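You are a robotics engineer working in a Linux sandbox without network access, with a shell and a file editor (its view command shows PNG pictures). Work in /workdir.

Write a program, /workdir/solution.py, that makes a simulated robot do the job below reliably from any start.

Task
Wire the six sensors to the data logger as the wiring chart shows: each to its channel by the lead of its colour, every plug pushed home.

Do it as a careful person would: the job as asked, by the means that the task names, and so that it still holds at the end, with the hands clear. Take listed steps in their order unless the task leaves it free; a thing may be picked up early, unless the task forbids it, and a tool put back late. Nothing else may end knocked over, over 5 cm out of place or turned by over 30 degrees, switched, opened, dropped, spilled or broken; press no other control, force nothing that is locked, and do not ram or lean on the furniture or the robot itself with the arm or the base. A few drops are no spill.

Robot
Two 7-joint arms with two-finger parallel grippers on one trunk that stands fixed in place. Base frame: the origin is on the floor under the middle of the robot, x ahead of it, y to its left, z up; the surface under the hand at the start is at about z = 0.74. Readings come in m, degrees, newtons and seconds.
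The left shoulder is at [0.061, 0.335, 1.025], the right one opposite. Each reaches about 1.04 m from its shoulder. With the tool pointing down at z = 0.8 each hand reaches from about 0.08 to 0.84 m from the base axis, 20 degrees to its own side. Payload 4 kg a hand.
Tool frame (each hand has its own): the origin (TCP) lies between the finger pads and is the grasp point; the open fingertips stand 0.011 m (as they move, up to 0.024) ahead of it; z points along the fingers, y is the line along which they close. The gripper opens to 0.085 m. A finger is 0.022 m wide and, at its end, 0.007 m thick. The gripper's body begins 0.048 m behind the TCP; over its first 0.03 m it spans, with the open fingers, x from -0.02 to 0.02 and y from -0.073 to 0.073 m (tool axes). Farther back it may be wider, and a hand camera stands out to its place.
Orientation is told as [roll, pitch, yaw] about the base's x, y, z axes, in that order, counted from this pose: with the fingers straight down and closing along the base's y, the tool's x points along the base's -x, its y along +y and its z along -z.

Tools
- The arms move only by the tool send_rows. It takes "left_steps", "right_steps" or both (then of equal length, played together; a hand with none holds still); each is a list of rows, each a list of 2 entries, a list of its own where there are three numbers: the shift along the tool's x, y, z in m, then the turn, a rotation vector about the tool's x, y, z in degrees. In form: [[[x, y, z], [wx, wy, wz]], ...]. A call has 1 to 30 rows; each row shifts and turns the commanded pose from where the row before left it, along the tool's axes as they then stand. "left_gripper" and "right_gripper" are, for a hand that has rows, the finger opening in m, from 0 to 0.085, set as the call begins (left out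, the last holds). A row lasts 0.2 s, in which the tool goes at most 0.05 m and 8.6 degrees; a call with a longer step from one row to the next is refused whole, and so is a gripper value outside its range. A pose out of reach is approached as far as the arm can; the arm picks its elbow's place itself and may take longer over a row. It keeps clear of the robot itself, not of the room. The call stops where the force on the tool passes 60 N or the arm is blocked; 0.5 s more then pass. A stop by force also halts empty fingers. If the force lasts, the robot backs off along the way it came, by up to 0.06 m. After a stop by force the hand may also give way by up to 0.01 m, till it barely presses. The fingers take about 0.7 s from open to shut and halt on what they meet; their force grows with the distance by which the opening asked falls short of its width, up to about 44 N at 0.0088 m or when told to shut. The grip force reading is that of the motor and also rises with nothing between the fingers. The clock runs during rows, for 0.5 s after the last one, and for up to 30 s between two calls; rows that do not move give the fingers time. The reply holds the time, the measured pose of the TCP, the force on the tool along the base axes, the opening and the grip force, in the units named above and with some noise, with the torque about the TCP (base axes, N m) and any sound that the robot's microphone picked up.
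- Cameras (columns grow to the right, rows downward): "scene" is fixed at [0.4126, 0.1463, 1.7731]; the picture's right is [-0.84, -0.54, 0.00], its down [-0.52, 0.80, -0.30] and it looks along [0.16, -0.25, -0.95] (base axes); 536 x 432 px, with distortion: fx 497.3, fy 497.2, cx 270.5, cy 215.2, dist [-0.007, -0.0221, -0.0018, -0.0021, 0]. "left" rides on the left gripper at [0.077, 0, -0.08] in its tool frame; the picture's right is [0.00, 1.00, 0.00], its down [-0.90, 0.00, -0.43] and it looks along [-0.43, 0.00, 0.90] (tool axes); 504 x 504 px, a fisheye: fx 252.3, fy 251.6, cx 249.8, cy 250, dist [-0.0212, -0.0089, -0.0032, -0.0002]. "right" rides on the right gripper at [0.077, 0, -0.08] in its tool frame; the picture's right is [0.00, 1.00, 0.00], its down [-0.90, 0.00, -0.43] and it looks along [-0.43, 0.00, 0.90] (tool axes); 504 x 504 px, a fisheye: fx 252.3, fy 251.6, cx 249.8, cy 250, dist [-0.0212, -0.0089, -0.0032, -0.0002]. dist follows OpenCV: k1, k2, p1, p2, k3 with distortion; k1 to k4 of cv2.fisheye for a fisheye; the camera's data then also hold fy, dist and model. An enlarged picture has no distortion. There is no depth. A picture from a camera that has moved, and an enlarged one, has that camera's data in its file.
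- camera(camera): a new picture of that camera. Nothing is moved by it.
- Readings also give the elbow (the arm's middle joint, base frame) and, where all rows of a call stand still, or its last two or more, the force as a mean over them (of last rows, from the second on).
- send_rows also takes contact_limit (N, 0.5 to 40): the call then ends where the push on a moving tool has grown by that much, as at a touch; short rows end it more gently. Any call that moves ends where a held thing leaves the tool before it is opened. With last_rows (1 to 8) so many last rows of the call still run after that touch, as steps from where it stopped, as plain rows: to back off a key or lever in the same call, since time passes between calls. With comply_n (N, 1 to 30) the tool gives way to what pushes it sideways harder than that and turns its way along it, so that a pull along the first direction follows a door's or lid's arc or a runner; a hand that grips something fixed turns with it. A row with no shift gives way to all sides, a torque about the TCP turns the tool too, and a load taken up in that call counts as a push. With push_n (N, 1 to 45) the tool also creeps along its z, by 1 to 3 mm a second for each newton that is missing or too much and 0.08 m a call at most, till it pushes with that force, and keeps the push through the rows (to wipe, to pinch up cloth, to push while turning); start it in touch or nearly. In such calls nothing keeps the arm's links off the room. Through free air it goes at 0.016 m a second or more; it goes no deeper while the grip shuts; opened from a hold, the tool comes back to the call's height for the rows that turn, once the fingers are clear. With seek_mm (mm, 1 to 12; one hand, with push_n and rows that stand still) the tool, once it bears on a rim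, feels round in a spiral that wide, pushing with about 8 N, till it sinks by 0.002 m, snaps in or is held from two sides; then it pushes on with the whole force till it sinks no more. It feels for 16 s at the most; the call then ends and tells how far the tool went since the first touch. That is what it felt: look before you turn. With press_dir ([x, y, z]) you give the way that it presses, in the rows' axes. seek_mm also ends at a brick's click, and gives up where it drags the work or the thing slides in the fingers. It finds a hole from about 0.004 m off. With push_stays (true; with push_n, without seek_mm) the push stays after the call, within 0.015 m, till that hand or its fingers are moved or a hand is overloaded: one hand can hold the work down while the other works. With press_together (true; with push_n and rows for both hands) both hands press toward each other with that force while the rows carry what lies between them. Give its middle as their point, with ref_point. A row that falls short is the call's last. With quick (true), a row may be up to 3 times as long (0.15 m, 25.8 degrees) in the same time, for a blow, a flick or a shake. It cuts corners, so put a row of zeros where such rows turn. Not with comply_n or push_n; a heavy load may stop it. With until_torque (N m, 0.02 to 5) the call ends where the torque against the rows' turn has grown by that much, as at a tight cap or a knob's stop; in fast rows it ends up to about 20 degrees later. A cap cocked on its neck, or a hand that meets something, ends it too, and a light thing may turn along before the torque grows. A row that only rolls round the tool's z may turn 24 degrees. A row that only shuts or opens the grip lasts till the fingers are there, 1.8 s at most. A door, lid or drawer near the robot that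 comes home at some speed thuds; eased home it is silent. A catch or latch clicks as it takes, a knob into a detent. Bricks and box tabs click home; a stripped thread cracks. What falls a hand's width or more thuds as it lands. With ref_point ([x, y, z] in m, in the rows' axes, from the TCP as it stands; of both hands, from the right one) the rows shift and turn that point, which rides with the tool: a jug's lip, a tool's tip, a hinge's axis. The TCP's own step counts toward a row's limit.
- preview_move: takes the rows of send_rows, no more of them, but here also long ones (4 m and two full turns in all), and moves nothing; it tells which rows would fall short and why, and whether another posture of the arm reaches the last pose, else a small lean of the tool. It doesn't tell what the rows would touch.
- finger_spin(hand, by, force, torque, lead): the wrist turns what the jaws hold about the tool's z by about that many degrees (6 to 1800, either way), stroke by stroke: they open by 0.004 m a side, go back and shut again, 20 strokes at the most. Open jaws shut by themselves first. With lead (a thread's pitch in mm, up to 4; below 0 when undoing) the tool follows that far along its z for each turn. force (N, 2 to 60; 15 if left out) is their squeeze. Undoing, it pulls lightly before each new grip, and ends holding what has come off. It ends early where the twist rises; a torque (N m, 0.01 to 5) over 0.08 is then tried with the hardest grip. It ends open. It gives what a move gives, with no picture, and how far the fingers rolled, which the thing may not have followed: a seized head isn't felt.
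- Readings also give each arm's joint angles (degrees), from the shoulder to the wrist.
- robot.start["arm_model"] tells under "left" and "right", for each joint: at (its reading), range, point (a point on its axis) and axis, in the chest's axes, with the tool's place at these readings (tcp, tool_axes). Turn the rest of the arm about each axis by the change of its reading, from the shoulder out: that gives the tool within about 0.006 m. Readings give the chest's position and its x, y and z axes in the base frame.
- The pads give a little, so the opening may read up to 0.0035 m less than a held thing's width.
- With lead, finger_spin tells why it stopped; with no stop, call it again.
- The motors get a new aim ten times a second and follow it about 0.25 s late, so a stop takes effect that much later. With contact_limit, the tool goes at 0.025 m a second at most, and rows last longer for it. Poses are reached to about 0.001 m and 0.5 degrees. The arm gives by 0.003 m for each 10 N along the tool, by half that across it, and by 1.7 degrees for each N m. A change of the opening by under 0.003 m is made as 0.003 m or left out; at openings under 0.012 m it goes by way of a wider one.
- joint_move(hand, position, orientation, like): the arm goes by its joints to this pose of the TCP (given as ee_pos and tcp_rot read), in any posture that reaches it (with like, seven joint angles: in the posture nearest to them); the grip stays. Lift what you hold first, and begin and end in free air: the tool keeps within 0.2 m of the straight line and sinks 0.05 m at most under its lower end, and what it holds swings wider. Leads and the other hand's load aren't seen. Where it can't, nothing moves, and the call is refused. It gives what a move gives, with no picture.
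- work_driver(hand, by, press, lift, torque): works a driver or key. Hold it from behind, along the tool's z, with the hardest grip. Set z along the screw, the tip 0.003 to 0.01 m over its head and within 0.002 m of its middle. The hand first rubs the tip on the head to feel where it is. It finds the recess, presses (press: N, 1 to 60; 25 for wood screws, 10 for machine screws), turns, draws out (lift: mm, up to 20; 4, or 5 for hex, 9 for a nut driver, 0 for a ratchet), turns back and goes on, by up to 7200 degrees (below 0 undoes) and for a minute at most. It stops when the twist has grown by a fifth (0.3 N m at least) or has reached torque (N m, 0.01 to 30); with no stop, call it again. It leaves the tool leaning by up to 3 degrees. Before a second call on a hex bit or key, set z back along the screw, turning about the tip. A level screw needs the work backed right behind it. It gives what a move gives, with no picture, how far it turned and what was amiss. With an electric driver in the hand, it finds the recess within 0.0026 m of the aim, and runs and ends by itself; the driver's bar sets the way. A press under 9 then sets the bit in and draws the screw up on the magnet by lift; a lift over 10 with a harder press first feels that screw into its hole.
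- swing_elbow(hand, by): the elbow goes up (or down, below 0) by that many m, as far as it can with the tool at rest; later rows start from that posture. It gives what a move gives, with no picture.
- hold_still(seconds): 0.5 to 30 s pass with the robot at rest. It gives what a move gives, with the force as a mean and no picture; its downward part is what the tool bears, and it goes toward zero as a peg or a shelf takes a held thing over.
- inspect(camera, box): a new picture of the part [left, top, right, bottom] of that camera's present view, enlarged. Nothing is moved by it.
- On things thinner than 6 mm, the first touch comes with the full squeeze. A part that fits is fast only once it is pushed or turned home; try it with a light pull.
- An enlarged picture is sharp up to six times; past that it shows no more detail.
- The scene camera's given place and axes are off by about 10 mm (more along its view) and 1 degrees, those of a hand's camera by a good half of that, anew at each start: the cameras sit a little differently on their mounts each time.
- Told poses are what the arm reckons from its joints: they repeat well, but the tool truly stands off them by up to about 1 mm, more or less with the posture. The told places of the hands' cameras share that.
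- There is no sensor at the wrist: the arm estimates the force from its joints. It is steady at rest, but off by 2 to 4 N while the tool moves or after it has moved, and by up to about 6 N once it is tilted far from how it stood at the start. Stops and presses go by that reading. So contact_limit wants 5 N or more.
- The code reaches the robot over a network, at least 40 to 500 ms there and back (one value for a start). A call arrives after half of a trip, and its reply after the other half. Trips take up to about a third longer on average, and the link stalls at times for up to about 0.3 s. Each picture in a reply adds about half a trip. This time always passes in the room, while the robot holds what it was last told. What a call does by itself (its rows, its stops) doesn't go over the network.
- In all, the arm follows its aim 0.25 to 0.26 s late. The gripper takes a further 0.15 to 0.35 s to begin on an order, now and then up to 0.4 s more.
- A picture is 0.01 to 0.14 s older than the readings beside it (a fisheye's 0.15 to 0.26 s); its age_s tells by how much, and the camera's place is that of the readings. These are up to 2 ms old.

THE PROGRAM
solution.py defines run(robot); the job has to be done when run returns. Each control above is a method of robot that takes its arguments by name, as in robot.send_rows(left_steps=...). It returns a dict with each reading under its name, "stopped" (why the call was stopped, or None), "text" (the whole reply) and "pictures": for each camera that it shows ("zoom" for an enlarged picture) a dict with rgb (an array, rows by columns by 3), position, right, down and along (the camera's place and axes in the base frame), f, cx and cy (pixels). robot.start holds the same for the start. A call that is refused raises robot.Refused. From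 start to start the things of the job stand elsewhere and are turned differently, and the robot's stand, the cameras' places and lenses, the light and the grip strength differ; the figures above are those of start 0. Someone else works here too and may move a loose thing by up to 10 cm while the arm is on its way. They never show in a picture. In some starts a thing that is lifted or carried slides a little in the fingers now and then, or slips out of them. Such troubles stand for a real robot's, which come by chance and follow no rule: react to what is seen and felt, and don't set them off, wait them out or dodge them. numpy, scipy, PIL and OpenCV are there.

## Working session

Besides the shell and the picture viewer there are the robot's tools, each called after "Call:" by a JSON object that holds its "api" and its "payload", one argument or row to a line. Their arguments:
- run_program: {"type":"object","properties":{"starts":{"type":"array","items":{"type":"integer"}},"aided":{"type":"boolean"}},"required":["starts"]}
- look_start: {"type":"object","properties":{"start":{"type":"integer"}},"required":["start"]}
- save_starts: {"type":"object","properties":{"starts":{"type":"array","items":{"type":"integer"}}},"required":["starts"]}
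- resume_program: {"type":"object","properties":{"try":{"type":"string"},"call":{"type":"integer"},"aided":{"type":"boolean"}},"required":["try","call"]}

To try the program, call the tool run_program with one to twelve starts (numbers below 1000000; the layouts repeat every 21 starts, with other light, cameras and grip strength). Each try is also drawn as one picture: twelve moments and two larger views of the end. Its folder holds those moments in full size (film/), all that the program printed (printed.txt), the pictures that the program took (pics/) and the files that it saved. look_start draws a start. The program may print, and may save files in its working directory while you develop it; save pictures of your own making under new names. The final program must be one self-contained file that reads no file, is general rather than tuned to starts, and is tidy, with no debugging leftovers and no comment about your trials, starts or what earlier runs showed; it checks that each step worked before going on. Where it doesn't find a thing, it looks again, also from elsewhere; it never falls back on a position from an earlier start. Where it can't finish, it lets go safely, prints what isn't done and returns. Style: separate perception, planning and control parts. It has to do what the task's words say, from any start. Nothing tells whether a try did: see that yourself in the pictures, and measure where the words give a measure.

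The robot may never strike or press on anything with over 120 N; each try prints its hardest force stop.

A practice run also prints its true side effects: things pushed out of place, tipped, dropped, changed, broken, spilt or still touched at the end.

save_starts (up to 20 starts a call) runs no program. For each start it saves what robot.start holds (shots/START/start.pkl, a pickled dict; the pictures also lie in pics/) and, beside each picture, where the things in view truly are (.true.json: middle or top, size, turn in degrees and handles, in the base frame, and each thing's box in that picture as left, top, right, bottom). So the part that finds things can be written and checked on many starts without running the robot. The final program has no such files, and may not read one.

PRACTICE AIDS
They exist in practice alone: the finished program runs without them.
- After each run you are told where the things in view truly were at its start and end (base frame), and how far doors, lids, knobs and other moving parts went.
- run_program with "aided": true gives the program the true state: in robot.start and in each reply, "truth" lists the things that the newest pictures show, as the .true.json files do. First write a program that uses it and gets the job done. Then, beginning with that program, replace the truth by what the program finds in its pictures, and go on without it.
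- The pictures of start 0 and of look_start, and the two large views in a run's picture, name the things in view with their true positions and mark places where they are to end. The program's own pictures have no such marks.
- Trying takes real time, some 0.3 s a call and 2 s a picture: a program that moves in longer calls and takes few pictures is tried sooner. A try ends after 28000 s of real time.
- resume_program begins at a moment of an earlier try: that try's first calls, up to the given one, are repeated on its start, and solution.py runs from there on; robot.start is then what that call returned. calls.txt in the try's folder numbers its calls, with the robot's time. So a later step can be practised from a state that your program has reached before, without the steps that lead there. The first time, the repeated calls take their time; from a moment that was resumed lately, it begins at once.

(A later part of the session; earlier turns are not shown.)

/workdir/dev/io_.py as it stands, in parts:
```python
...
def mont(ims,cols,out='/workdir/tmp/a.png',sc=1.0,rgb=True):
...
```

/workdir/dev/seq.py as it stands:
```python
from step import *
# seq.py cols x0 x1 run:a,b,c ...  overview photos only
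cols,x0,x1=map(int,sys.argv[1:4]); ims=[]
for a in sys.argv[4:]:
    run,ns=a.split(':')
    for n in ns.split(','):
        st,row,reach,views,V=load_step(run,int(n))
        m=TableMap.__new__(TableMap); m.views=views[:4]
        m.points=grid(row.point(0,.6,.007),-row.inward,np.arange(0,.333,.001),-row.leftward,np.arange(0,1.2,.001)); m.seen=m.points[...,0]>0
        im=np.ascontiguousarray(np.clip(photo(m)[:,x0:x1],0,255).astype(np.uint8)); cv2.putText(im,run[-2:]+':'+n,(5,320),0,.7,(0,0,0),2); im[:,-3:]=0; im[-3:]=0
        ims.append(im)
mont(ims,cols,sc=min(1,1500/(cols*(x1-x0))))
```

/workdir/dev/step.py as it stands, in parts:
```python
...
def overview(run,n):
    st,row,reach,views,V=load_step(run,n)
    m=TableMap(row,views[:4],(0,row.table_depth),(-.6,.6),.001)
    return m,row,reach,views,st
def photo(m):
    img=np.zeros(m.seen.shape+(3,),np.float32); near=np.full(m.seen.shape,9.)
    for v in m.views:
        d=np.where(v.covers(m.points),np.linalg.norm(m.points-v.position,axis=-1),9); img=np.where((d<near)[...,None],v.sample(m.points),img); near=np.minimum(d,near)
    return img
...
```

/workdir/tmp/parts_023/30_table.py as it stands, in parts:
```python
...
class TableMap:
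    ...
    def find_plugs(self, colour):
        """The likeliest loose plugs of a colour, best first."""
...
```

```bash
cd /workdir && cat parts/30_table.py
```

```text
# =============================================================================
# Perception: leads on the table
# =============================================================================

SURE_PLUG = 0.7
TRACE_STEP = 0.005


@dataclass(eq=False)
class Plug:
    """A plug that lies loose: the middle of its body, and where its pin points."""
    colour: str
    position: np.ndarray
    heading: float
    score: float = 0.0


@dataclass(eq=False)
class Lead:
    """A lead with its loose plugs, and the colours that lie on top of it."""
    colour: str
    plugs: list
    under: set


def find_table_edge(row, views):
    """How far the table reaches out in front of the sockets."""
    outs = np.arange(0.22, 0.44, 0.002)
    points = grid(row.point(0.0, 0.0), -row.inward, outs, row.leftward, np.arange(-0.45, 0.45, 0.005))
    steps = []
    for view in views:
        shade = np.log(view.sample(points).mean(axis=2) + 10.0)
        change = np.abs(ndimage.gaussian_filter1d(shade, 1.0, axis=0, order=1)) * view.covers(points)
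        steps.append(change[:, view.covers(points[len(outs) // 2])])
    profile = np.median(np.hstack(steps), axis=1)
    edges = (profile == ndimage.maximum_filter1d(profile, 7)) & (profile >= min(0.025, profile.max()))
    return float(outs[edges.argmax()])


def lead_shares(image, on_table, step):
    """How far each pixel of a picture of the table shows each lead."""
    image = blur(image, 0.0005 / step)
    table = np.median(image[on_table], axis=0)
    bare = on_table & (np.ptp(image / table, axis=-1) < 0.22)
    stride = max(1, int(round(0.003 / step)))
    nearest = ndimage.distance_transform_edt(~bare[::stride, ::stride], return_distances=False, return_indices=True)
    filled = np.clip(image[::stride, ::stride][tuple(nearest)], 1, 255).astype(np.uint8)
    ground = cv2.resize(blur(cv2.medianBlur(filled, 15).astype(np.float32), 1.0), image.shape[1::-1])
    relative = image / ground
    shares = colour_shares(relative)
    for share in shares.values():
        clear = share[on_table & (share > 0.35)]
        if clear.size * step ** 2 > 0.0002:
            share /= np.percentile(clear, 85)
    tint = np.maximum(np.maximum(0.95 - relative[..., 2], np.ptp(relative, axis=-1) - 0.4), 0.0)
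    warmth = np.clip((relative[..., 0] - relative[..., 2]) / 0.04, 0.0, 1.0)
    shares["white"] = np.clip((relative[..., 0] - 1.02) / 0.25, 0.0, 1.0) * np.clip(1.0 - tint / 0.08, 0.0, 1.0) * warmth
    return {colour: (np.clip(2.5 * share - 0.75, 0.0, 1.0) * on_table).astype(np.float32) for colour, share in shares.items()}


def plug_template():
    """Places around a plug (along, across), weighted by whether its colour is expected there."""
    half_length = BODY_FRONT + 0.001
    along, across = (a.ravel() for a in np.meshgrid(np.arange(-0.042, 0.040, 0.001), np.arange(-0.012, 0.0121, 0.001)))
    side = np.abs(across)
    body, tail = np.abs(along) <= half_length, along < -half_length - 0.002
    taper = np.interp(along, [PLUG_TAIL, -half_length], [CABLE_RADIUS, 0.0042])
    regions = [(body & (side < PLUG_RADIUS), 0.65),
               (tail & (side <= taper), 0.35),
               (body & (side > PLUG_RADIUS + 0.0005), -0.45),
               (tail & (along > -0.03) & (side > taper + 0.0015) & (side < 0.009), -0.4),
               ((along > half_length + 0.002) & (along < COLLAR_FRONT + 0.002) & (side < PLUG_RADIUS), -0.12),
               ((along > PIN_TIP + 0.002) & (side < 0.004), -0.15)]
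    weights = sum(region * weight / region.sum() for region, weight in regions)
    return np.column_stack([along, across])[weights != 0], weights[weights != 0]


class TableMap:
    """Where each lead's colour lies on the table, as seen from above by one or more views."""

    TEMPLATE, WEIGHTS = plug_template()

    def __init__(self, row, views, out_range, left_range, step):
        self.row, self.views, self.step = row, views, step
        self.origin = row.point(out_range[0], left_range[1], PLUG_RADIUS)
        self.axes = np.stack([-row.leftward, -row.inward], axis=1)
        self.points = grid(self.origin, -row.inward, np.arange(0, np.ptp(out_range), step),
                           -row.leftward, np.arange(0, np.ptp(left_range), step))
        self.shares = {colour: np.zeros(self.points.shape[:2], np.float32) for colour in COLOURS}
        nearest = np.full(self.points.shape[:2], np.inf)
        outs = row.out(self.points)
        for view in views:
            seen = view.covers(self.points) & (outs > 0.003) & (outs < row.table_depth - 0.004)
            for part in ndimage.find_objects(seen.astype(int)):
                distance = np.where(seen[part], np.linalg.norm(self.points[part] - view.position, axis=-1), np.inf)
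                for colour, share in lead_shares(view.sample(self.points[part]), seen[part], step).items():
                    np.copyto(self.shares[colour][part], share, where=distance < nearest[part])
                nearest[part] = np.minimum(nearest[part], distance)
        self.shares["white"] *= outs > BRACKET_DEPTH
        self.seen = np.isfinite(nearest)
        self.others = {colour: np.max([self.shares[other] for other in COLOURS if other != colour], axis=0)
                       for colour in COLOURS}

    def at(self, layer, points):
        pixels = (np.asarray(points) - self.origin) @ self.axes / self.step
        return ndimage.map_coordinates(layer, [pixels[..., 1], pixels[..., 0]], order=1)

    def patch(self, layer, point, heading, along, across):
        """A layer's values on a grid around a point: rows along the heading, columns across it."""
        return self.at(layer, grid(point, direction(heading), along, direction(heading + 90.0), across))

    def appears_at(self, point):
        """Where something that is above the table shows in the map."""
        eye = min((view.position for view in self.views), key=lambda eye: np.linalg.norm(eye - point))
        return eye + (point - eye) * (self.origin[2] - eye[2]) / (point[2] - eye[2])

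    def find_plugs(self, colour):
        """The likeliest loose plugs of a colour, best first."""
        own = self.shares[colour]
        evidence = np.maximum(own, 0.45 * self.others[colour])
        thick = blur(own, 0.0045 / self.step)
        peaks = (thick == ndimage.maximum_filter(thick, int(0.012 / self.step))) & (thick > 0.4)
        order = np.argsort(-thick[peaks])[:10]
        taken = [self.appears_at(self.row.seat(socket, along)) for socket in self.row.of_colour(colour)
                 if socket.filled for along in (0.0, SHOULDER, PLUG_TAIL)]
        plugs = []
        for plug in sorted((self._fit_plug(colour, evidence, p) for p in self.points[peaks][order]), key=lambda p: -p.score):
            ahead = self.patch(own, plug.position, plug.heading, np.arange(0.016, 0.05, 0.004), np.arange(-8, 9) / 1000)
            runs_on = ahead.max(axis=1).min() > 0.5 and plug.score < SURE_PLUG
            if plug.score > 0.45 and not runs_on and all(level_distance(plug.position, p) > 0.0125 for p in taken):
                plugs.append(plug)
                taken.append(plug.position)
        return plugs

    def find_again(self, plug):
        """A plug of an earlier map as this one shows it, or else as it was, with no score."""
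        near = [other for other in self.find_plugs(plug.colour) if level_distance(other.position, plug.position) < 0.025]
        return min(near, key=lambda other: level_distance(other.position, plug.position), default=replace(plug, score=0.0))

    def _fit_plug(self, colour, evidence, near):
        def scores(trials):
            """Each trial is a shift in x and y (mm) and a heading."""
            cos, sin = np.cos(np.radians(trials[:, 2:])), np.sin(np.radians(trials[:, 2:]))
            along, across = self.TEMPLATE.T
            points = np.stack([near[0] + trials[:, :1] / 1000 + cos * along - sin * across,
                               near[1] + trials[:, 1:2] / 1000 + sin * along + cos * across], axis=-1)
            return sample(evidence, (points - self.origin[:2]) @ self.axes[:2] / self.step) @ self.WEIGHTS

        trials = np.array([[*(shift * direction(h)[:2]), h] for h in range(0, 360, 10) for shift in range(-9, 10, 3)])
        best = trials[scores(trials).argmax()]
        pattern = np.array(list(itertools.product((-2, -1, 0, 1, 2), repeat=3))) * [1.0, 1.0, 3.0]
        for scale in (1.0, 0.5, 0.25, 0.12):
            trials = best + scale * pattern
            best = trials[scores(trials).argmax()]
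        return Plug(colour, near + np.append(best[:2] / 1000, 0.0), float(wrap(best[2])), float(scores(best[None])[0]))

    def trace(self, colour, start, heading, length):
        """Follow a cable from a point, also where it passes under others. Returns points TRACE_STEP apart."""
        own, others = (blur(layer, 0.001 / self.step) for layer in (self.shares[colour], self.others[colour]))
        gain = np.maximum(np.sqrt(own), 0.35 * others) - 0.4
        turns = np.arange(-24.0, 25.0, 4.0)
        paths, headings, totals = start[None, None], np.array([heading]), np.zeros(1)
        best, best_total = paths[0], 0.0
        while paths.shape[1] < min(length / TRACE_STEP, len(best) + 10):
            parents, turn = np.repeat(np.arange(len(paths)), len(turns)), np.tile(turns, len(paths))
            headings = headings[parents] + turn
            ends = paths[parents, -1] + TRACE_STEP * direction(headings)
            totals = totals[parents] + self.at(gain, ends) - (turn / 45.0) ** 2
            order = np.argsort(-totals)
            cells = np.round(np.column_stack([ends[order, :2] / 0.0015, headings[order] / 8.0]))
            kept = order[np.sort(np.unique(cells, axis=0, return_index=True)[1])[:60]]
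            paths = np.concatenate([paths[parents[kept]], ends[kept, None]], axis=1)
            headings, totals = headings[kept], totals[kept]
            if totals[0] > best_total:
                best, best_total = paths[0], totals[0]
        return best

    def cable_of(self, plug, length=CABLE_LENGTH + 0.04):
        return self.trace(plug.colour, plug.position + PLUG_TAIL * direction(plug.heading), plug.heading + 180.0, length)

    def colours_over(self, colour, cable):
        """The colours that hide a stretch of a traced cable."""
        points = np.linspace(cable[:-1], cable[1:], 5, endpoint=False).reshape(-1, 3)
        shares = np.array([self.at(self.shares[other], points) for other in COLOURS])
        stretches, count = ndimage.label(shares.max(axis=0) > shares[COLOURS.index(colour)] + 0.3)
        return {COLOURS[shares[:, stretches == i + 1].sum(axis=1).argmax()] for i in range(count)
                if (stretches == i + 1).sum() > 1}

    def find_lead(self, colour):
        """A lead that has a loose end, or None if it isn't seen. A hidden plug is taken to be where its cable ends."""
        filled = [socket for socket in self.row.of_colour(colour) if socket.filled]
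        found, loose = self.find_plugs(colour), 2 - len(filled)
        plugs = found[:loose]
        if not filled and not plugs:
            return None
        if len(plugs) < loose or plugs[-1].score < SURE_PLUG:
            cable = self.cable_of(Plug(colour, self.appears_at(self.row.seat(filled[0], SHOULDER)), self.row.heading)
                                  if filled else plugs[0])
            if len(cable) > 3 and (len(plugs) < loose or len(cable) * TRACE_STEP > 0.8 * CABLE_LENGTH):
                at_end = [plug for plug in found[loose - 1:] if level_distance(plug.position, cable[-1]) < 0.04]
                plugs[loose - 1:] = at_end[:1] or [Plug(colour, cable[-1], heading_of(cable[-1] - cable[-4]))]
        if len(plugs) < loose:
            return None
        return Lead(colour, plugs, set().union(*(self.colours_over(colour, self.cable_of(plug)) for plug in plugs)))

    def offset_of(self, colour, point, heading):
        """The sideways shift from a point to the middle of the lead that runs by it. None if it doesn't."""
        across = np.arange(-0.0105, 0.0106, 0.0005)
        own = self.patch(self.shares[colour], point, heading, np.arange(-0.006, 0.0061, 0.001), across)
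        if np.median(own[:, np.abs(across) < 0.005].max(axis=1)) < 0.5:
            return None
        return direction(heading + 90.0) * float(own.sum(axis=0) @ across / own.sum())
```

```bash
cd /workdir/dev && python seq.py 2 130 1070 023_start23:13,14,15,16,17,18 023_start30:15,18 && ls -la ../tmp/a.png
```

```text
-rw-r--r-- 1 agent agent 1865601 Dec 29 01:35 ../tmp/a.png
```

View /workdir/tmp/a.png

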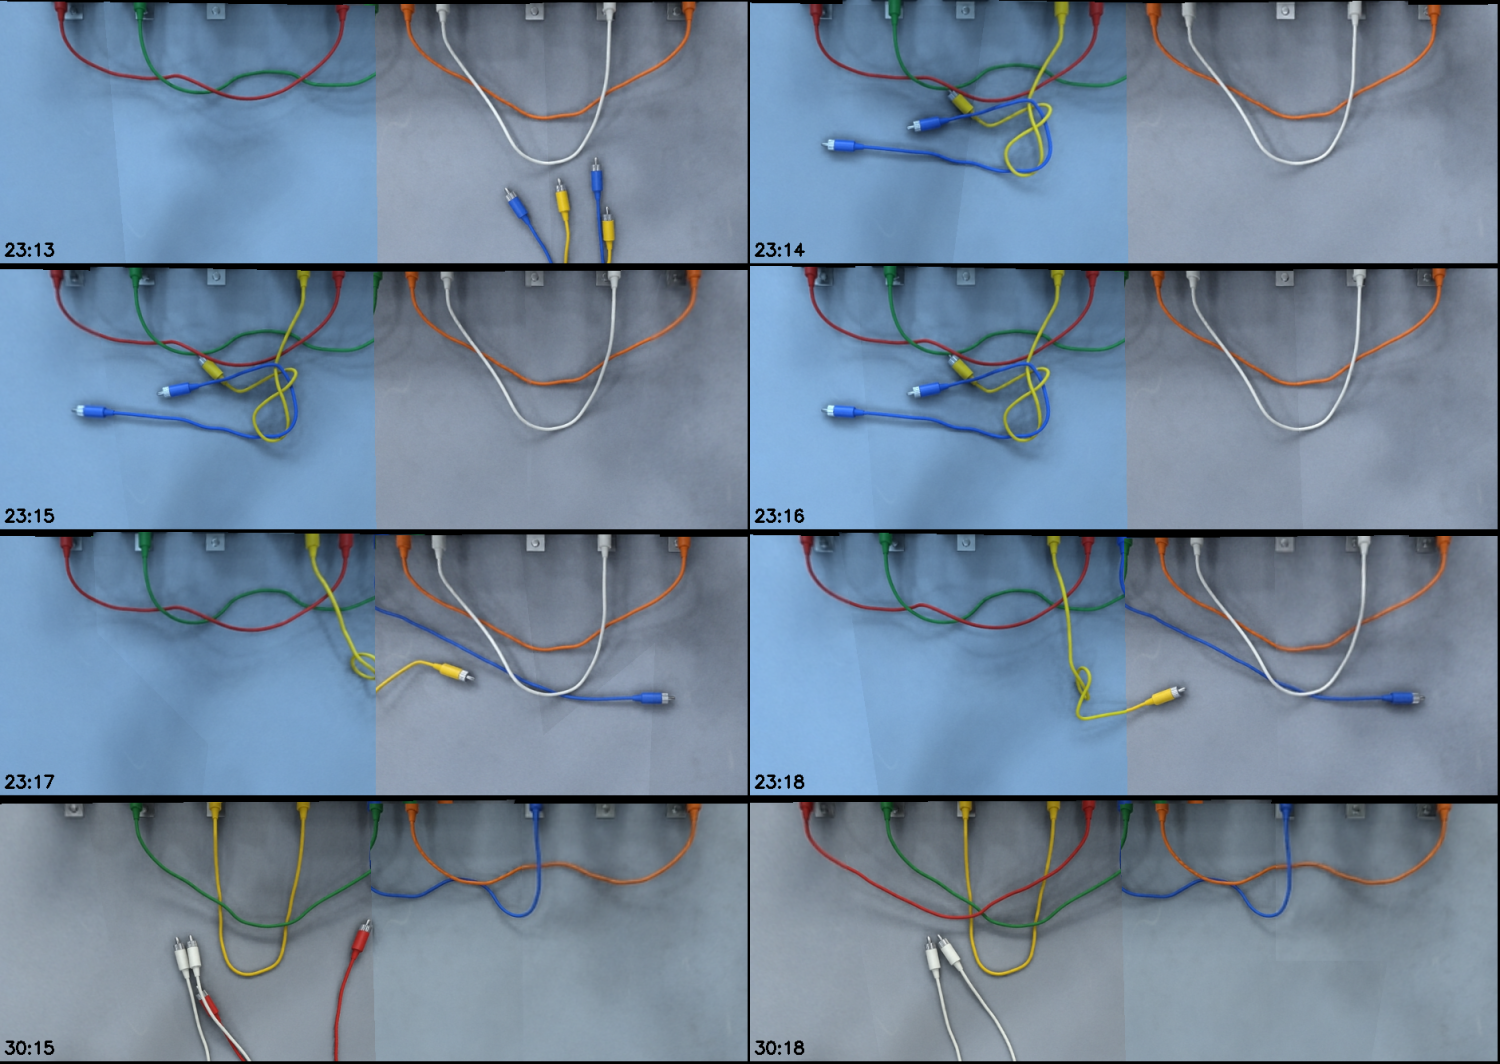

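```bash
cd /workdir/dev && cat viz.py && sed -n 1,60p ../parts/20_chart.py && cat > t11.py <<'E'
from step import *
run,n=sys.argv[1].split(':')
m,row,reach,views,st=overview(run,int(n))
ims=[np.clip(photo(m),0,255).astype(np.uint8)[:,130:800]]
for c in sys.argv[2:]:
    ims.append(np.dstack([(m.shares[c]*255).astype(np.uint8)]*3)[:,130:800])
    print(c,[(np.round(p.position[:2]*1000),round(p.heading),round(p.score,2)) for p in m.find_plugs(c)])
mont(ims,2)
E
python t11.py 023_start23:14 yellow green orange
```

```text
from io_ import *
from sol import *
PAL={'red':(230,30,30),'orange':(255,140,0),'yellow':(255,240,0),'green':(0,190,60),'blue':(40,90,255),'white':(255,255,255)}
def paint(m,plugs=(),lines=()):
    im=np.zeros(m.seen.shape+(3,),np.float32)+30*m.seen[...,None]
    for c,s in m.shares.items(): im=im+s[...,None]*np.array(PAL[c])*.85
    im=np.clip(im,0,255).astype(np.uint8).copy()
    px=lambda p:tuple(np.round((p-m.origin)@m.axes/m.step).astype(int).tolist())
    for p in plugs:
        cv2.line(im,px(p.position),px(p.position+PIN_TIP*direction(p.heading)),(255,0,255),1)
        cv2.putText(im,'%d'%(p.score*100),px(p.position+[0,-.009,0]),0,.35,(0,255,255),1)
    for l in lines:
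        for q in l[::2]: cv2.circle(im,px(q),1,(0,255,255),-1)
    return im


# =============================================================================
# Perception: colours and the wiring chart
# =============================================================================

HUE = {"red": 0.0, "orange": 19.0, "yellow": 46.0, "green": 130.0, "blue": -139.0}
CHROMA = {"red": 0.68, "orange": 0.78, "yellow": 0.92, "green": 0.44, "blue": 0.65}


def colour_shares(relative):
    """How far each pixel is of each saturated colour (0 to about 1), from colours relative to a neutral ground."""
    red, green, blue = np.moveaxis(relative, -1, 0)
    a, b = red - (green + blue) / 2, 0.866 * (green - blue)
    hue, chroma = np.degrees(np.arctan2(b, a)), np.hypot(a, b)
    distances = np.stack([np.abs(wrap(hue - h)) for h in HUE.values()])
    nearest, close = distances.argmin(axis=0), distances.min(axis=0) < 35
    return {colour: chroma / CHROMA[colour] * (close & (nearest == i)) for i, colour in enumerate(HUE)}


def label_pictures(row, socket, views):
    """A sensor's name label, once from each view that takes in all of it."""
    points = grid(socket.position, UP, np.arange(0.034, 0.019, -0.0004), row.leftward, np.arange(0.026, -0.026, -0.0004))
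    return [view.sample(points).mean(axis=2) for view in views if view.covers(points).all()]


def name_likeness(label, cell):
    """How well a label's lettering matches that in a box of the chart, at its best size and place."""
    cell, best = blur(cell, 1.0), 0.0
    for width, stretch in itertools.product(np.arange(0.74, 0.88, 0.015) * cell.shape[1], (0.92, 1.06)):
        size = (int(width), int(width * stretch * label.shape[0] / label.shape[1]))
        if size[1] <= cell.shape[0]:
            pattern = blur(cv2.resize(label, size, interpolation=cv2.INTER_AREA), 1.0)
            best = max(best, cv2.matchTemplate(cell, pattern, cv2.TM_CCOEFF_NORMED).max())
    return best


def chart_points(row, step=0.001):
    """A grid over the leaning board behind the logger, upright as one reads it."""
    upward = unit(0.5 * row.inward + 0.866 * UP)
    return grid(row.point(-0.24, 0.0, 0.17), upward, np.arange(0.13, -0.16, -step),
                row.leftward, np.arange(0.32, -0.32, -step))


def find_chart_boxes(masks):
    """Each colour's box as (column, row, width, height): the patches that stand best in one line."""
    options = []
    for mask in masks.values():
        solid = cv2.morphologyEx(mask.astype(np.uint8), cv2.MORPH_OPEN, np.ones((9, 9)))
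        solid = cv2.morphologyEx(np.pad(solid, 30), cv2.MORPH_CLOSE, np.ones((1, 25)))[30:-30, 30:-30]
        stats = cv2.connectedComponentsWithStats(solid)[2][1:]
        options.append([(x + (w - 1) / 2, y + (h - 1) / 2, w, h) for x, y, w, h, _ in stats
                        if 35 < w < 90 and 2 * h < w][:6])

    def untidiness(boxes):
        x, y, width, height = np.array(boxes).T
        return np.std(y - np.polyval(np.polyfit(x, y, 1), x)) + np.std(width) + np.std(height)

    best = min(itertools.product(*options), key=untidiness, default=None)
    return None if best is None or untidiness(best) > 8 else dict(zip(masks, np.array(best)))
yellow [(array([524., 173.]), -142, 0.51), (array([503.,  74.]), -58, 0.47)]
green []
orange []
```

View /workdir/tmp/a.png

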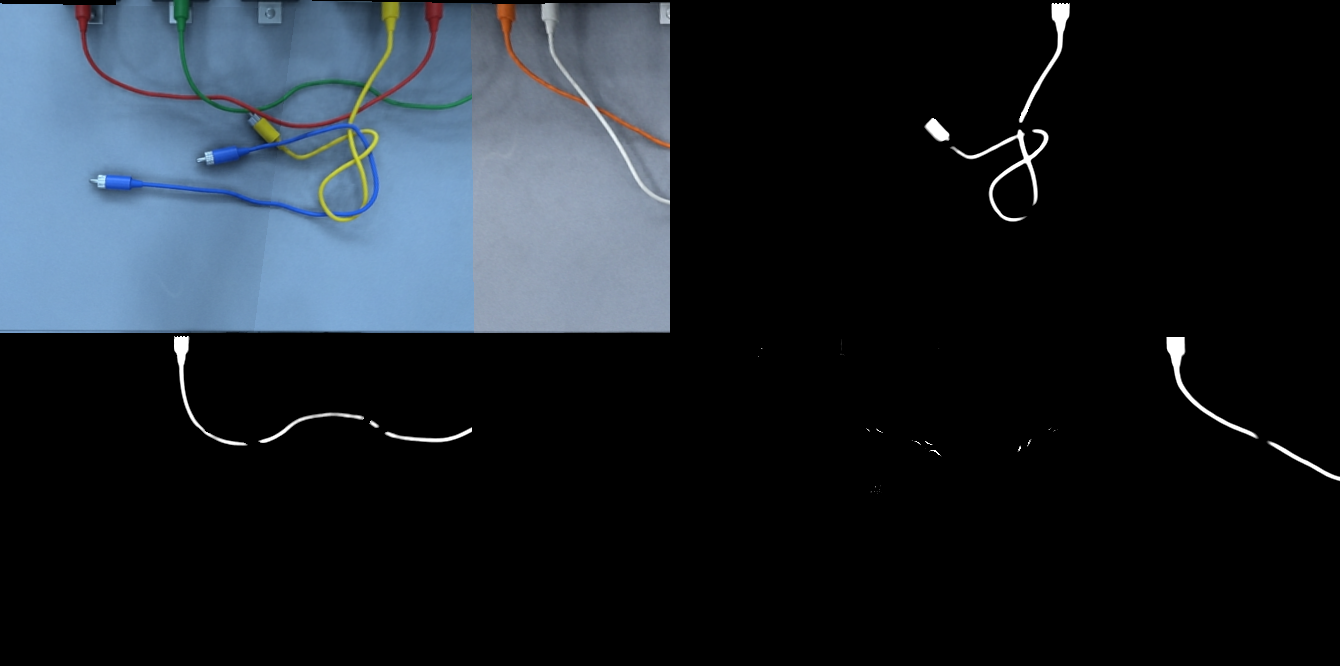

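```bash
cd /workdir && for r in runs/022_* runs/023_*; do echo "$r $(grep -h 'fit_hold' $r/log.txt | sed -E 's/.*=> \(H\(\[(\S+) \S+ (\S+)\] p(\S+)\), (0\...).*/\1,\2,\3,\4/' | tr '\n' ' ')"; done | cut -c6-; echo; awk '/==== step 15/,/==== step 16/' runs/022_start22/log.txt | cut -c1-170 | tail -32; grep -h '^ *[0-9]* *[0-9]*  *>' runs/02[23]_*/log.txt | grep -v 'None None' | sed -E 's/.*\) (None|stopped)/\1/; s/row [0-9]+/row/' | sort | uniq -c | sort -rn
```

```text
022_start21 -1.0,21.9,-13.4,0.61 -3.1,21.8,-11.3,0.57 -0.3,19.6,-12.0,0.68 -1.9,21.3,-11.5,0.58 -3.0,21.2,-11.4,0.55 -2.0,20.9,-11.3,0.61 -0.9,20.9,-10.9,0.60 0.8,20.9,-9.3,0.70 -2.2,21.2,-11.8,0.56 -3.3,20.1,-11.5,0.55 -1.6,21.8,-4.5,0.65 -2.7,20.5,-11.9,0.59 
022_start22 1.3,19.7,-11.0,0.59 0.8,19.7,-11.8,0.57 -2.7,21.0,-11.9,0.62 -2.0,20.6,-11.4,0.63 -0.8,21.2,-13.0,0.70 -3.7,21.6,-11.7,0.53 -1.5,20.7,-11.9,0.59 -2.4,20.2,-11.4,0.60 -2.1,21.2,-12.0,0.62 -3.8,20.8,-11.5,0.62 -1.1,20.9,-11.9,0.61 -3.8,21.8,-11.4,0.63 0.6,21.2,-8.6,0.69 
022_start27 -4.1,20.4,-11.8,0.57 -1.1,19.1,-12.1,0.68 -1.6,20.1,-12.1,0.61 -3.5,20.5,-11.5,0.60 -1.2,19.0,-12.6,0.63 -3.7,20.3,-11.8,0.57 -1.9,19.1,-12.6,0.62 1.7,18.5,-12.2,0.65 -2.3,20.2,-11.7,0.58 -3.7,21.0,-11.8,0.56 -2.0,20.5,-11.9,0.63 -3.6,20.8,-11.7,0.56 
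022_start36 -2.2,21.4,-11.4,0.60 -3.4,21.7,-11.9,0.57 -1.5,20.5,-11.8,0.67 2.7,19.9,-12.2,0.69 -2.2,21.6,-11.4,0.62 -2.6,21.0,-11.6,0.59 -2.0,20.8,-11.8,0.60 -4.6,21.4,-10.6,0.59 -3.4,21.5,-12.2,0.58 -2.3,21.4,-11.5,0.60 -4.5,21.5,-11.6,0.51 -1.6,21.3,-11.9,0.63 
023_start23 -1.1,19.8,-12.5,0.70 -4.3,20.9,-11.7,0.62 -0.4,19.6,-12.3,0.60 -0.3,19.8,-12.2,0.61 -2.0,21.0,-11.6,0.61 -0.6,20.8,-11.8,0.65 -2.4,21.1,-11.8,0.57 -4.2,20.5,-11.9,0.60 -2.8,19.3,-17.0,0.55 -2.2,20.3,-11.8,0.64 -2.3,21.3,-11.4,0.59 -4.4,20.9,-11.9,0.60 
023_start25 -2.8,20.9,-11.9,0.61 -3.8,19.9,-13.0,0.55 -2.8,21.4,-12.0,0.62 -2.5,20.1,-12.5,0.59 -3.2,20.5,-12.2,0.57 -1.4,19.9,-12.2,0.54 -3.3,20.9,-11.8,0.64 -4.0,20.9,-11.9,0.60 -3.0,20.9,-11.6,0.59 -4.2,20.9,-11.6,0.60 -0.1,18.8,-12.2,0.61 0.9,19.3,-12.6,0.59 
023_start26 -3.0,20.6,-12.0,0.60 -3.4,21.1,-11.4,0.59 -0.7,19.6,-12.4,0.70 -4.2,20.9,-11.6,0.61 -1.9,20.3,-12.2,0.62 -3.4,20.4,-12.7,0.58 -2.5,20.6,-11.7,0.59 -1.7,20.0,-11.7,0.66 -2.8,21.0,-11.3,0.63 -2.5,20.7,-11.7,0.63 0.1,19.4,-12.4,0.69 1.1,19.5,-12.0,0.71 
023_start28 -2.3,20.0,-12.5,0.64 -5.9,18.9,-16.8,0.61 -1.3,19.1,-12.4,0.66 -2.4,18.7,-14.5,0.56 -2.4,22.7,-11.1,0.57 -0.1,21.2,-11.2,0.67 -2.8,20.0,-12.0,0.60 -2.7,22.4,-11.3,0.53 -2.4,19.7,-12.2,0.61 -4.9,20.1,-11.9,0.59 -5.3,18.8,-18.9,0.54 -3.1,21.6,-11.4,0.59 
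023_start29 -4.1,21.4,-11.0,0.60 -2.3,20.5,-11.8,0.64 -0.5,19.5,-11.8,0.63 0.4,18.9,-13.5,0.62 -2.1,20.8,-11.7,0.63 -4.5,21.4,-11.5,0.58 -2.2,20.3,-11.3,0.66 -2.8,20.9,-11.5,0.55 -3.2,21.1,-11.9,0.57 -3.3,21.3,-11.0,0.55 -3.1,21.5,-11.6,0.56 -2.1,21.2,-11.2,0.63 
023_start30 -3.2,21.3,-11.7,0.62 -3.7,20.8,-11.6,0.57 -3.2,21.4,-12.0,0.60 -2.7,20.1,-12.9,0.62 -1.7,20.2,-11.7,0.61 -3.7,20.7,-11.7,0.60 -2.2,20.4,-11.7,0.56 -2.5,19.8,-15.1,0.55 -2.4,21.1,-12.0,0.60 -2.9,21.0,-11.3,0.58 -0.8,19.6,-11.0,0.66 1.6,19.4,-12.4,0.64 
023_start32 -1.1,19.3,-12.6,0.71 -4.3,21.1,-11.4,0.58 -3.8,20.8,-12.1,0.56 -3.8,20.8,-11.7,0.60 -4.2,20.9,-11.5,0.57 -2.2,19.8,-12.2,0.71 -4.1,20.4,-12.6,0.54 2.3,18.8,-12.5,0.69 -4.3,20.9,-11.5,0.54 -4.5,20.5,-12.0,0.56 -2.3,20.2,-11.6,0.63 -4.4,20.7,-11.6,0.57 
023_start34 -3.4,21.1,-11.6,0.64 -1.6,21.2,-11.4,0.64 -2.1,21.1,-11.8,0.59 -3.0,20.6,-13.9,0.59 -3.0,21.4,-11.1,0.61 -3.1,21.8,-11.7,0.60 -2.3,21.6,-11.8,0.69 -3.9,21.0,-10.8,0.60 0.9,19.9,-9.0,0.68 0.3,18.6,-13.2,0.62 -3.8,22.0,-13.9,0.58 -2.8,20.3,-12.1,0.62 

 416  1062  ==== step 15 take_step RGYYRBGOW.WO 
 416  1062  joints left [-29, 9, -36, 88, -175, -84, -22]
 416  1062  joints right [5, 51, -49, 82, -129, -61, -65]
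 421  1065  choose_errand (L(blue under [])) (E(yellow[463.6 -272.0] h-1 s0.89->x-park obwrg), E(yellow[463.5 -214.2] h0 s0.83->x-park obwrg), E(green[489.1 167.9] h-29 s
 427  1071  choose_move E(blue[398.9 -417.5] h-84 s0.91->blue-sensor) => M(right G(b2 P([398.3 -411.5 765.8] y-84 p-12)) P([395.0 -379.7 773.8] y-84 p-12))
 429  1074   offset_of blue [398.7 -415.5 747.0] -84.1100 => [-1.2 -0.1 -0.0]
 430  1077    > ('r', '[397.5 -410.8 765.9]', [-1.1, -2.0, 1.3], 0.0209) stopped in row 9 (right hand): the force on the tool changed by as muc None
 430  1077   lower right P([397.1 -411.6 762.8] y-84 p-12) => 0.0031
 431  1079    > ('r', '[397.4 -410.7 766.1]', [-1.7, -1.7, 1.8], 0.014) None None
 431  1079   shut right => None
 432  1081  take right blue[398.9 -417.5] h-84 s0.91 G(b2 P([398.3 -411.5 765.8] y-84 p-12)) => H([-2.7 0.0 19.9] p-12.0)
 434  1094   fit_hold P([546.7 -280.3 803.3] y0 p-12) H([-2.7 0.0 19.9] p-12.0) => (H([-3.8 -0.2 21.8] p-11.4), 0.6371)
 434  1094   ring [-0.0 0.1 -0.4] 0.52
 437  1099    > ('r', '[574.2 -279.9 805.9]', [-12.8, -2.5, 6.6], 0.014) None None
 438  1100    > ('r', '[575.4 -280.2 805.9]', [-17.5, -2.1, 7.7], 0.014) None None
 439  1102    > ('r', '[575.6 -280.0 806.1]', [-25.3, -3.3, 10.8], 0.014) None None
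 440  1103    > ('r', '[577.9 -280.1 805.4]', [-31.7, -4.1, 11.1], 0.014) None None
 441  1104    > ('r', '[580.1 -280.3 804.8]', [-36.4, -3.6, 11.7], 0.014) None None
 441  1104   push right P([576.6 -280.0 805.2] y0 p-11) [1000.0 2.2 0.0] => False
 444  1109   fit_hold P([546.6 -279.7 805.7] y-0 p-11) H([-3.8 -0.2 21.8] p-11.4) => (H([0.6 -0.1 21.2] p-8.6), 0.6972)
 444  1109   ring [-0.0 0.4 -0.5] 0.55
 447  1114    > ('r', '[578.6 -280.0 806.2]', [-12.0, -2.6, 3.6], 0.014) None None
 448  1115    > ('r', '[582.9 -280.1 806.2]', [-13.9, -2.3, 4.6], 0.014) None snap
 448  1115   push right P([581.9 -279.8 805.5] y0 p-9) [1000.0 2.2 0.0] => True
 451  1121   let_go right 0.8600 => None
 451  1121  plug_in right (P([395.0 -379.7 773.8] y-84 p-12)) blue-sensor H([-2.7 0.0 19.9] p-12.0) => True
 451  1121  ==== step 16 check_sockets RGYYRBGOWBWO 
    144 None snap
     52 stopped in row (right hand): the force on the tool changed by as muc None
     43 stopped in row (left hand): the force on the tool changed by as much None
      2 stopped in row (left hand): the force on the tool changed by as muc None
```

```bash
cd /workdir && cat parts/10_sockets.py && sed -n 60,200p parts/20_chart.py && cat parts/35_held.py
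```

```text
# =============================================================================
# Perception: sockets and camera calibration
# =============================================================================

@dataclass(eq=False)
class Socket:
    kind: str
    position: np.ndarray
    colour: str = ""
    filled: bool = False


@dataclass
class Row:
    """The sockets from left to right, and the common plane of their faces."""
    sockets: list
    centre: np.ndarray
    heading: float
    table_depth: float = 0.0

    @property
    def inward(self):
        return direction(self.heading)

    @property
    def leftward(self):
        return direction(self.heading + 90.0)

    @property
    def table_z(self):
        return self.centre[2] - SOCKET_HEIGHT

    def of_kind(self, kind):
        return [s for s in self.sockets if s.kind == kind]

    def of_colour(self, colour):
        return [s for s in self.sockets if s.colour == colour]

    def seat(self, socket, along=0.0):
        """A point on the axis of a plug that is home in the socket."""
        return socket.position + (along - COLLAR_FRONT) * self.inward

    def point(self, out, left, height=0.0):
        """The point so far in front of the faces, left of the logger's middle and above the table."""
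        return self.centre - out * self.inward + left * self.leftward + (height - SOCKET_HEIGHT) * UP

    def out(self, points):
        return (self.centre - points) @ self.inward

    def left(self, points):
        return (points - self.centre) @ self.leftward


def grey_of(view, sigma=0.7):
    return blur(view.rgb.astype(np.float32).mean(axis=2), sigma)


def ring_template(kind):
    """Sample offsets on a socket's face, and the brightness expected at them."""
    outer = RING_RADIUS[kind]
    levels = (0.0, 1.0, 0.0) if kind == "sensor" else (0.0, 0.3, 1.0)
    circles = [(0.001, 6, levels[0]), ((HOLE_RADIUS + outer) / 2, 12, levels[1]),
               (outer - 0.0015, 12, levels[1]), (outer + 0.002, 12, levels[2]), (outer + 0.005, 12, levels[2])]
    offsets, values = [], []
    for radius, count, level in circles:
        for angle in np.arange(count) * 2 * np.pi / count:
            under_digit = kind == "channel" and radius > outer and np.sin(angle) > 0.7
            if not under_digit:
                offsets.append([0.0, radius * np.cos(angle), radius * np.sin(angle)])
                values.append(level)
    return np.array(offsets), unit(np.array(values) - np.mean(values))


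def find_rings(view, x_range, y_range):
    """Socket rings that stand in one line across the picture, as (kind, position) pairs."""
    step = 0.001
    points = grid(UP * (TABLE_Z + SOCKET_HEIGHT), np.eye(3)[0], np.arange(*x_range, step),
                  np.eye(3)[1], np.arange(*y_range, step))
    grey, seen = grey_of(view), view.covers(points, margin=8)
    found = []
    for kind in RING_RADIUS:
        offsets, expected = ring_template(kind)
        values = np.stack([view.sample(points + offset, grey) for offset in offsets], axis=-1)
        values -= values.mean(axis=-1, keepdims=True)
        score = seen * (values @ expected) / np.sqrt((values ** 2).sum(axis=-1) + 4.0 * len(expected))
        peaks = (score == ndimage.maximum_filter(score, 21)) & (score > 0.72)
        found += [(score[i, j], kind, points[i, j]) for i, j in zip(*np.nonzero(peaks))]
    best, best_support = [], 0.0
    for (_, _, a), (_, _, b) in itertools.combinations(found, 2):
        if abs(b[0] - a[0]) < 0.1 * abs(b[1] - a[1]):
            normal = np.cross(unit(b - a), UP)
            line = [ring for ring in found if abs((ring[2] - a) @ normal) < 0.004]
            support = sum(ring[0] - 0.65 for ring in line)
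            if support > best_support:
                best, best_support = line, support
    return [(kind, position) for _, kind, position in best]


def fit_circle(view, centre, inward, radius, sign, reach, skip_top=False):
    """Fit a circular edge on a face (brighter outside for sign 1). Returns its centre, radius and support."""
    angles = np.arange(60) * 2 * np.pi / 60
    if skip_top:
        angles = angles[np.sin(angles) < 0.75]
    spokes = np.outer(np.cos(angles), np.cross(UP, inward)) + np.outer(np.sin(angles), UP)
    grey, count = grey_of(view), len(angles)
    design = np.column_stack([np.cos(angles), np.sin(angles), np.ones(count)])
    for span in (reach, reach / 2, reach / 2):
        offsets = np.linspace(-span, span, 61)
        profiles = view.sample(centre + spokes[:, None] * (radius + offsets)[None, :, None], grey)
        slopes = sign * ndimage.gaussian_filter1d(profiles, 0.0002 / (offsets[1] - offsets[0]), axis=1, order=1)
        peak = slopes.argmax(axis=1)
        strength = slopes[np.arange(count), peak]
        usable = (peak > 0) & (peak < 60) & (strength > 0.25 * np.percentile(strength, 60))
        if usable.sum() < count // 4:
            return centre, radius, 0.0
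        fit = least_squares(lambda v: (design @ v - offsets[peak] * 1000)[usable],
                            np.zeros(3), loss="soft_l1", f_scale=0.1)
        fit = least_squares(lambda v: (design @ v - offsets[peak] * 1000)[usable], fit.x, loss="cauchy", f_scale=0.1)
        centre = centre + (fit.x[0] * np.cross(UP, inward) + fit.x[1] * UP) / 1000
        radius += fit.x[2] / 1000
    return centre, radius, float((np.abs(fit.fun) < 0.3).sum() / count)


def fit_ring(view, kind, centre, inward, reach=0.0025):
    return fit_circle(view, centre, inward, RING_RADIUS[kind], -1.0 if kind == "sensor" else 1.0, reach,
                      skip_top=kind == "channel")


@dataclass
class Sighting:
    """One ring in one picture."""
    hand: str
    picture: dict
    kind: str
    pixel: np.ndarray
    position: np.ndarray


def sight_rings(hand, view, x_range, y_range):
    sightings = []
    for kind, position in find_rings(view, x_range, y_range):
        centre, radius, support = fit_ring(view, kind, position, direction(0.0))
        if support > 0.6 and abs(radius / RING_RADIUS[kind] - 1) < 0.2:
            sightings.append(Sighting(hand, view.picture, kind, view.project(centre), centre))
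    return sightings


def group_sightings(sightings, gap):
    """The sightings of each socket, from left to right. Rings seen only once are left out."""
    groups = []
    for sighting in sorted(sightings, key=lambda s: -s.position[1]):
        if groups and groups[-1][-1].position[1] - sighting.position[1] < gap:
            groups[-1].append(sighting)
        else:
            groups.append([sighting])
    return [group for group in groups if len(group) > 1]


def adjust_row(groups):
    """Solve for the row of sockets and both cameras' mount errors. Returns the row, those errors and the misfit."""
    seen = [(i, sighting) for i, group in enumerate(groups) for sighting in group]
    rough = np.array([np.mean([s.position for s in group], axis=0) for group in groups])

    def unpack(v):
        errors = dict(zip(HANDS, v[:12].reshape(2, 6)))
        x, slope, z = v[12:15]
        return errors, np.column_stack([x + slope * v[15:], v[15:], np.full(len(groups), z)])

    def misfit(v):
        errors, places = unpack(v)
        out = []
        for i, sighting in seen:
            view = View(sighting.picture, errors[sighting.hand])
            metres_per_pixel = np.linalg.norm(places[i] - view.position) / view.focal[0]
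            out.append((view.project(places[i]) - sighting.pixel) * metres_per_pixel / 0.0005)
        priors = [v[:12] / np.tile([0.005] * 3 + [0.01] * 3, 2), [(v[14] - TABLE_Z - SOCKET_HEIGHT) / 0.0005]]
        return np.concatenate(out + priors)

    start = np.concatenate([np.zeros(12), [rough[:, 0].mean(), 0.0, TABLE_Z + SOCKET_HEIGHT], rough[:, 1]])
    fit = least_squares(misfit, start, x_scale=0.001, loss="soft_l1")
    errors, places = unpack(fit.x)
    kinds = [max(RING_RADIUS, key=[s.kind for s in group].count) for group in groups]
    sockets = [Socket(kind, place) for kind, place in zip(kinds, places)]
    channels = [s.position for s in sockets if s.kind == "channel"]
    row = Row(sockets, np.mean(channels or places, axis=0), -float(np.degrees(np.arctan(fit.x[13]))))
    return row, errors, 0.0005 * float(np.sqrt(np.mean(fit.fun[:2 * len(seen)] ** 2)))


def solve_row(sightings):
    """The row and the mount errors, or None if the sightings don't give six sensors and six channels.

    The sensors stand far apart, so they are matched first; that corrects the cameras for the channels.
    """
    groups = group_sightings([s for s in sightings if s.kind == "sensor"], gap=0.035)
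    if len(groups) < len(COLOURS):
        return None
    row, errors, _ = adjust_row(groups)
    corrected = [replace(s, position=View(s.picture, errors[s.hand]).on_plane(s.pixel, row.centre, row.inward))
                 for s in sightings]
    in_line = [s for s in corrected if abs(s.position[2] - row.centre[2]) < 0.004]
    row, errors, misfit = adjust_row(group_sightings(in_line, gap=0.012))
    complete = all(len(row.of_kind(kind)) == len(COLOURS) for kind in RING_RADIUS)
    return (row, errors) if complete and misfit < 0.001 else None
    return None if best is None or untidiness(best) > 8 else dict(zip(masks, np.array(best)))


def slot_options(columns):
    """The ways to see five places as a line of six, each as (misfit, slots, middle, pitch). White has the gap."""
    order = sorted(columns, key=columns.get)
    options = []
    for gap in range(len(COLOURS)):
        slots = {colour: i + (i >= gap) for i, colour in enumerate(order)}
        numbers, places = np.array(list(slots.values())) - 2.5, np.array([columns[c] for c in order])
        pitch, middle = np.polyfit(numbers, places, 1)
        options.append((np.abs(places - middle - pitch * numbers).max() / pitch, dict(slots, white=gap), middle, pitch))
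    return options


def read_chart(view, row):
    """For each colour, a picture of the name in its box and its channel (from 0). None if the chart isn't clear."""
    image = view.sample(chart_points(row))
    ground = np.median(image[60:200, 220:420].reshape(-1, 3), axis=0)
    masks = {colour: share > 0.55 for colour, share in colour_shares(image / ground).items()}
    boxes = find_chart_boxes(masks)
    if boxes is None:
        return None
    x, y, width, height = np.array(list(boxes.values())).T
    line, width, height = np.polyfit(x, y, 1), np.median(width), np.median(height)
    ends = {}
    for colour, mask in masks.items():
        rows, columns = np.nonzero(cv2.morphologyEx(mask.astype(np.uint8), cv2.MORPH_OPEN, np.ones((3, 3))))
        depth = rows - np.polyval(line, columns)
        traced = (columns > x.min()) & (columns < x.max()) & (depth > height) & (depth < 3 * width)
        if not traced.any():
            return None
        ends[colour] = columns[traced & (depth > depth[traced].max() - 5)].mean()

    def misfit(pair):
        (box_misfit, _, box_middle, _), (end_misfit, _, end_middle, end_pitch) = pair
        return box_misfit + end_misfit + 0.5 * abs(box_middle - end_middle) / end_pitch

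    best = min(itertools.product(slot_options({c: box[0] for c, box in boxes.items()}), slot_options(ends)), key=misfit)
    if misfit(best) > 0.4:
        return None
    (_, places, middle, pitch), (_, channels, _, _) = best
    across, down = np.meshgrid(np.arange(-0.65, 0.65, 0.009) * width, np.arange(-0.6, -0.1, 0.009) * width)
    points, chart = chart_points(row).astype(np.float32), {}
    for colour in COLOURS:
        columns = boxes.get(colour, [middle + pitch * (places[colour] - 2.5)])[0] + across
        cell = sample(points, np.stack([columns - line[0] * down, np.polyval(line, columns) + down], axis=-1))
        chart[colour] = (view.sample(cell).mean(axis=2), channels[colour])
    return chart


def assign_colours(row, chart, views):
    """Give every socket the colour that the chart asks for. Returns False if the names don't match."""
    sensors, channels = row.of_kind("sensor"), row.of_kind("channel")
    likeness = np.zeros((len(sensors), len(COLOURS)))
    for i, sensor in enumerate(sensors):
        for label in label_pictures(row, sensor, views):
            likeness[i] = np.maximum(likeness[i], [name_likeness(label, chart[colour][0]) for colour in COLOURS])
    pairs = linear_sum_assignment(-likeness)
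    if np.sort(likeness[pairs])[1] < 0.75:
        return False
    for i, j in zip(*pairs):
        sensors[i].colour = channels[chart[COLOURS[j]][1]].colour = COLOURS[j]
    return True


# =============================================================================
# Perception: a plug seen from close by
# =============================================================================

@dataclass
class Hold:
    """How a plug sits in the fingers: its middle in the tool frame, and the tool's pitch that makes it level."""
    centre: np.ndarray
    pitch: float

    @property
    def axis(self):
        return Pose(np.zeros(3), pitch=self.pitch).axes[0]

    def point(self, along):
        return self.centre + along * self.axis


def plug_outline(eye):
    """The edges of a plug that show from a point behind it, in the plug's frame (x along it, z up).

    Returns points on them, their tangents, and weights that give each edge an equal say.
    """
    facing, reach = np.arctan2(eye[2], eye[1]), np.hypot(eye[1], eye[2])

    def surface(along, radius, angle):
        return np.column_stack(np.broadcast_arrays(along, radius * np.cos(facing + angle), radius * np.sin(facing + angle)))

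    def rim(along, radius, first, last):
        return surface(along, radius, np.radians(np.linspace(first, last, 25)))

    def flank(rear, front, sign):
        slope = (front[1] - rear[1]) / (front[0] - rear[0])
        grazing = np.arccos(np.clip((rear[1] + slope * (eye[0] - rear[0])) / reach, -1.0, 1.0))
        return surface(*np.linspace(rear, front, 25).T, sign * grazing)

    edges = [(rim(BODY_FRONT, PLUG_RADIUS, -65, 65), 1.5), (rim(COLLAR_FRONT, COLLAR_RADIUS, -65, 65), 1.0),
             (rim(SHOULDER, PLUG_RADIUS, -70, 70), 1.0)]
    for sign in (-1, 1):
        edges += [(flank((PLUG_TAIL, RELIEF_RADII[0]), (RELIEF_STEP, RELIEF_RADII[1]), sign), 0.6),
                  (rim(PLUG_TAIL, RELIEF_RADII[0], sign * 100, sign * 130), 0.2),
                  (rim(SHOULDER, PLUG_RADIUS, sign * 80, sign * 135), 0.9)]
    weights = np.concatenate([np.full(len(points), weight) for points, weight in edges])
    return (np.vstack([points for points, _ in edges]), np.vstack([np.gradient(points, axis=0) for points, _ in edges]),
            weights / weights.sum())


def edge_slopes(view, sigma):
    """The picture's slopes along its columns and rows, on a scale that treats light and shade alike."""
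    image = blur(np.sqrt(view.rgb.astype(np.float32) + 10.0), sigma)
    return [sigma * cv2.Sobel(image, -1, *order, scale=1 / 8) for order in ((1, 0), (0, 1))]


def outline_match(view, slopes, outline, centres, axes):
    """How well the picture's edges follow a plug's outline (0 to 1), for each trial of its place and axes (as rows)."""
    points, tangents, weights = outline
    pixels = view.project(centres[:, None] + points @ axes)
    along = unit(view.project(centres[:, None] + (points + tangents) @ axes) - pixels)
    across = sample(slopes[0], pixels) * along[..., 1:] - sample(slopes[1], pixels) * along[..., :1]
    strength = np.linalg.norm(across, axis=-1)
    return (strength / (strength + 0.5)) @ weights


def fit_hold(view, pose, guess):
    """Fit the held plug's outline, starting from a guess. Returns the hold and how well it fits."""
    eye = pose.to_tool(view.position)
    sight = unit((guess.centre - eye) * [1.0, 0.0, 1.0])
    shifts = np.array([np.cross([0.0, 1.0, 0.0], sight), sight, [0.0, 1.0, 0.0]]) / 1000
    outline = plug_outline(Pose(np.zeros(3), pitch=guess.pitch).axes @ (eye - guess.centre))

    def scores(trials, slopes):
        """Each trial is a shift across, along and beside the line of sight (mm) and a change of pitch."""
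        axes = Rotation.from_euler("y", guess.pitch + trials[:, 3:], degrees=True).as_matrix() @ TOOL_DOWN @ pose.axes.T
        centres = pose.to_base(guess.centre + trials[:, :3] @ shifts)
        return outline_match(view, slopes, outline, centres, axes) - 0.0012 * trials[:, 1] ** 2

    trials = np.array(list(itertools.product(np.arange(-7, 7.1, 0.7), (-5, 0, 5), np.arange(-2.4, 2.5, 0.8),
                                             np.arange(-24, 25, 4))))
    coarse, fine = edge_slopes(view, 2.5), edge_slopes(view, 1.2)
    pattern = np.array(list(itertools.product((-1, 0, 1), repeat=4))) * [0.3, 2.0, 0.2, 1.2]
    fits = []
    for best in trials[np.argsort(-scores(trials, coarse))[:3]]:
        for scale, slopes in [(1.0, coarse)] * 3 + [(0.5, fine)] * 3 + [(0.25, fine)] * 3 + [(0.1, fine)] * 3:
            values = scores(best + scale * pattern, slopes)
            best = best + scale * pattern[values.argmax()]
        fits.append((values.max(), best))
    score, best = max(fits, key=lambda fit: fit[0])
    return Hold(guess.centre + best[:3] @ shifts, guess.pitch + best[3]), float(score)


def fit_seat(view, row, socket):
    """How far the plug in a socket is from home, and how well its outline fits there."""
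    axes = np.array([row.inward, row.leftward, UP])
    outline = plug_outline(axes @ (view.position - row.seat(socket)))
    trials = np.array(list(itertools.product(np.arange(-0.009, 0.003, 0.0002), np.arange(-0.002, 0.0021, 0.00025), [0.0])))
    scores = outline_match(view, edge_slopes(view, 1.5), outline, row.seat(socket) + trials @ axes, axes)
    return -float(trials[scores.argmax(), 0]), float(scores.max())
```

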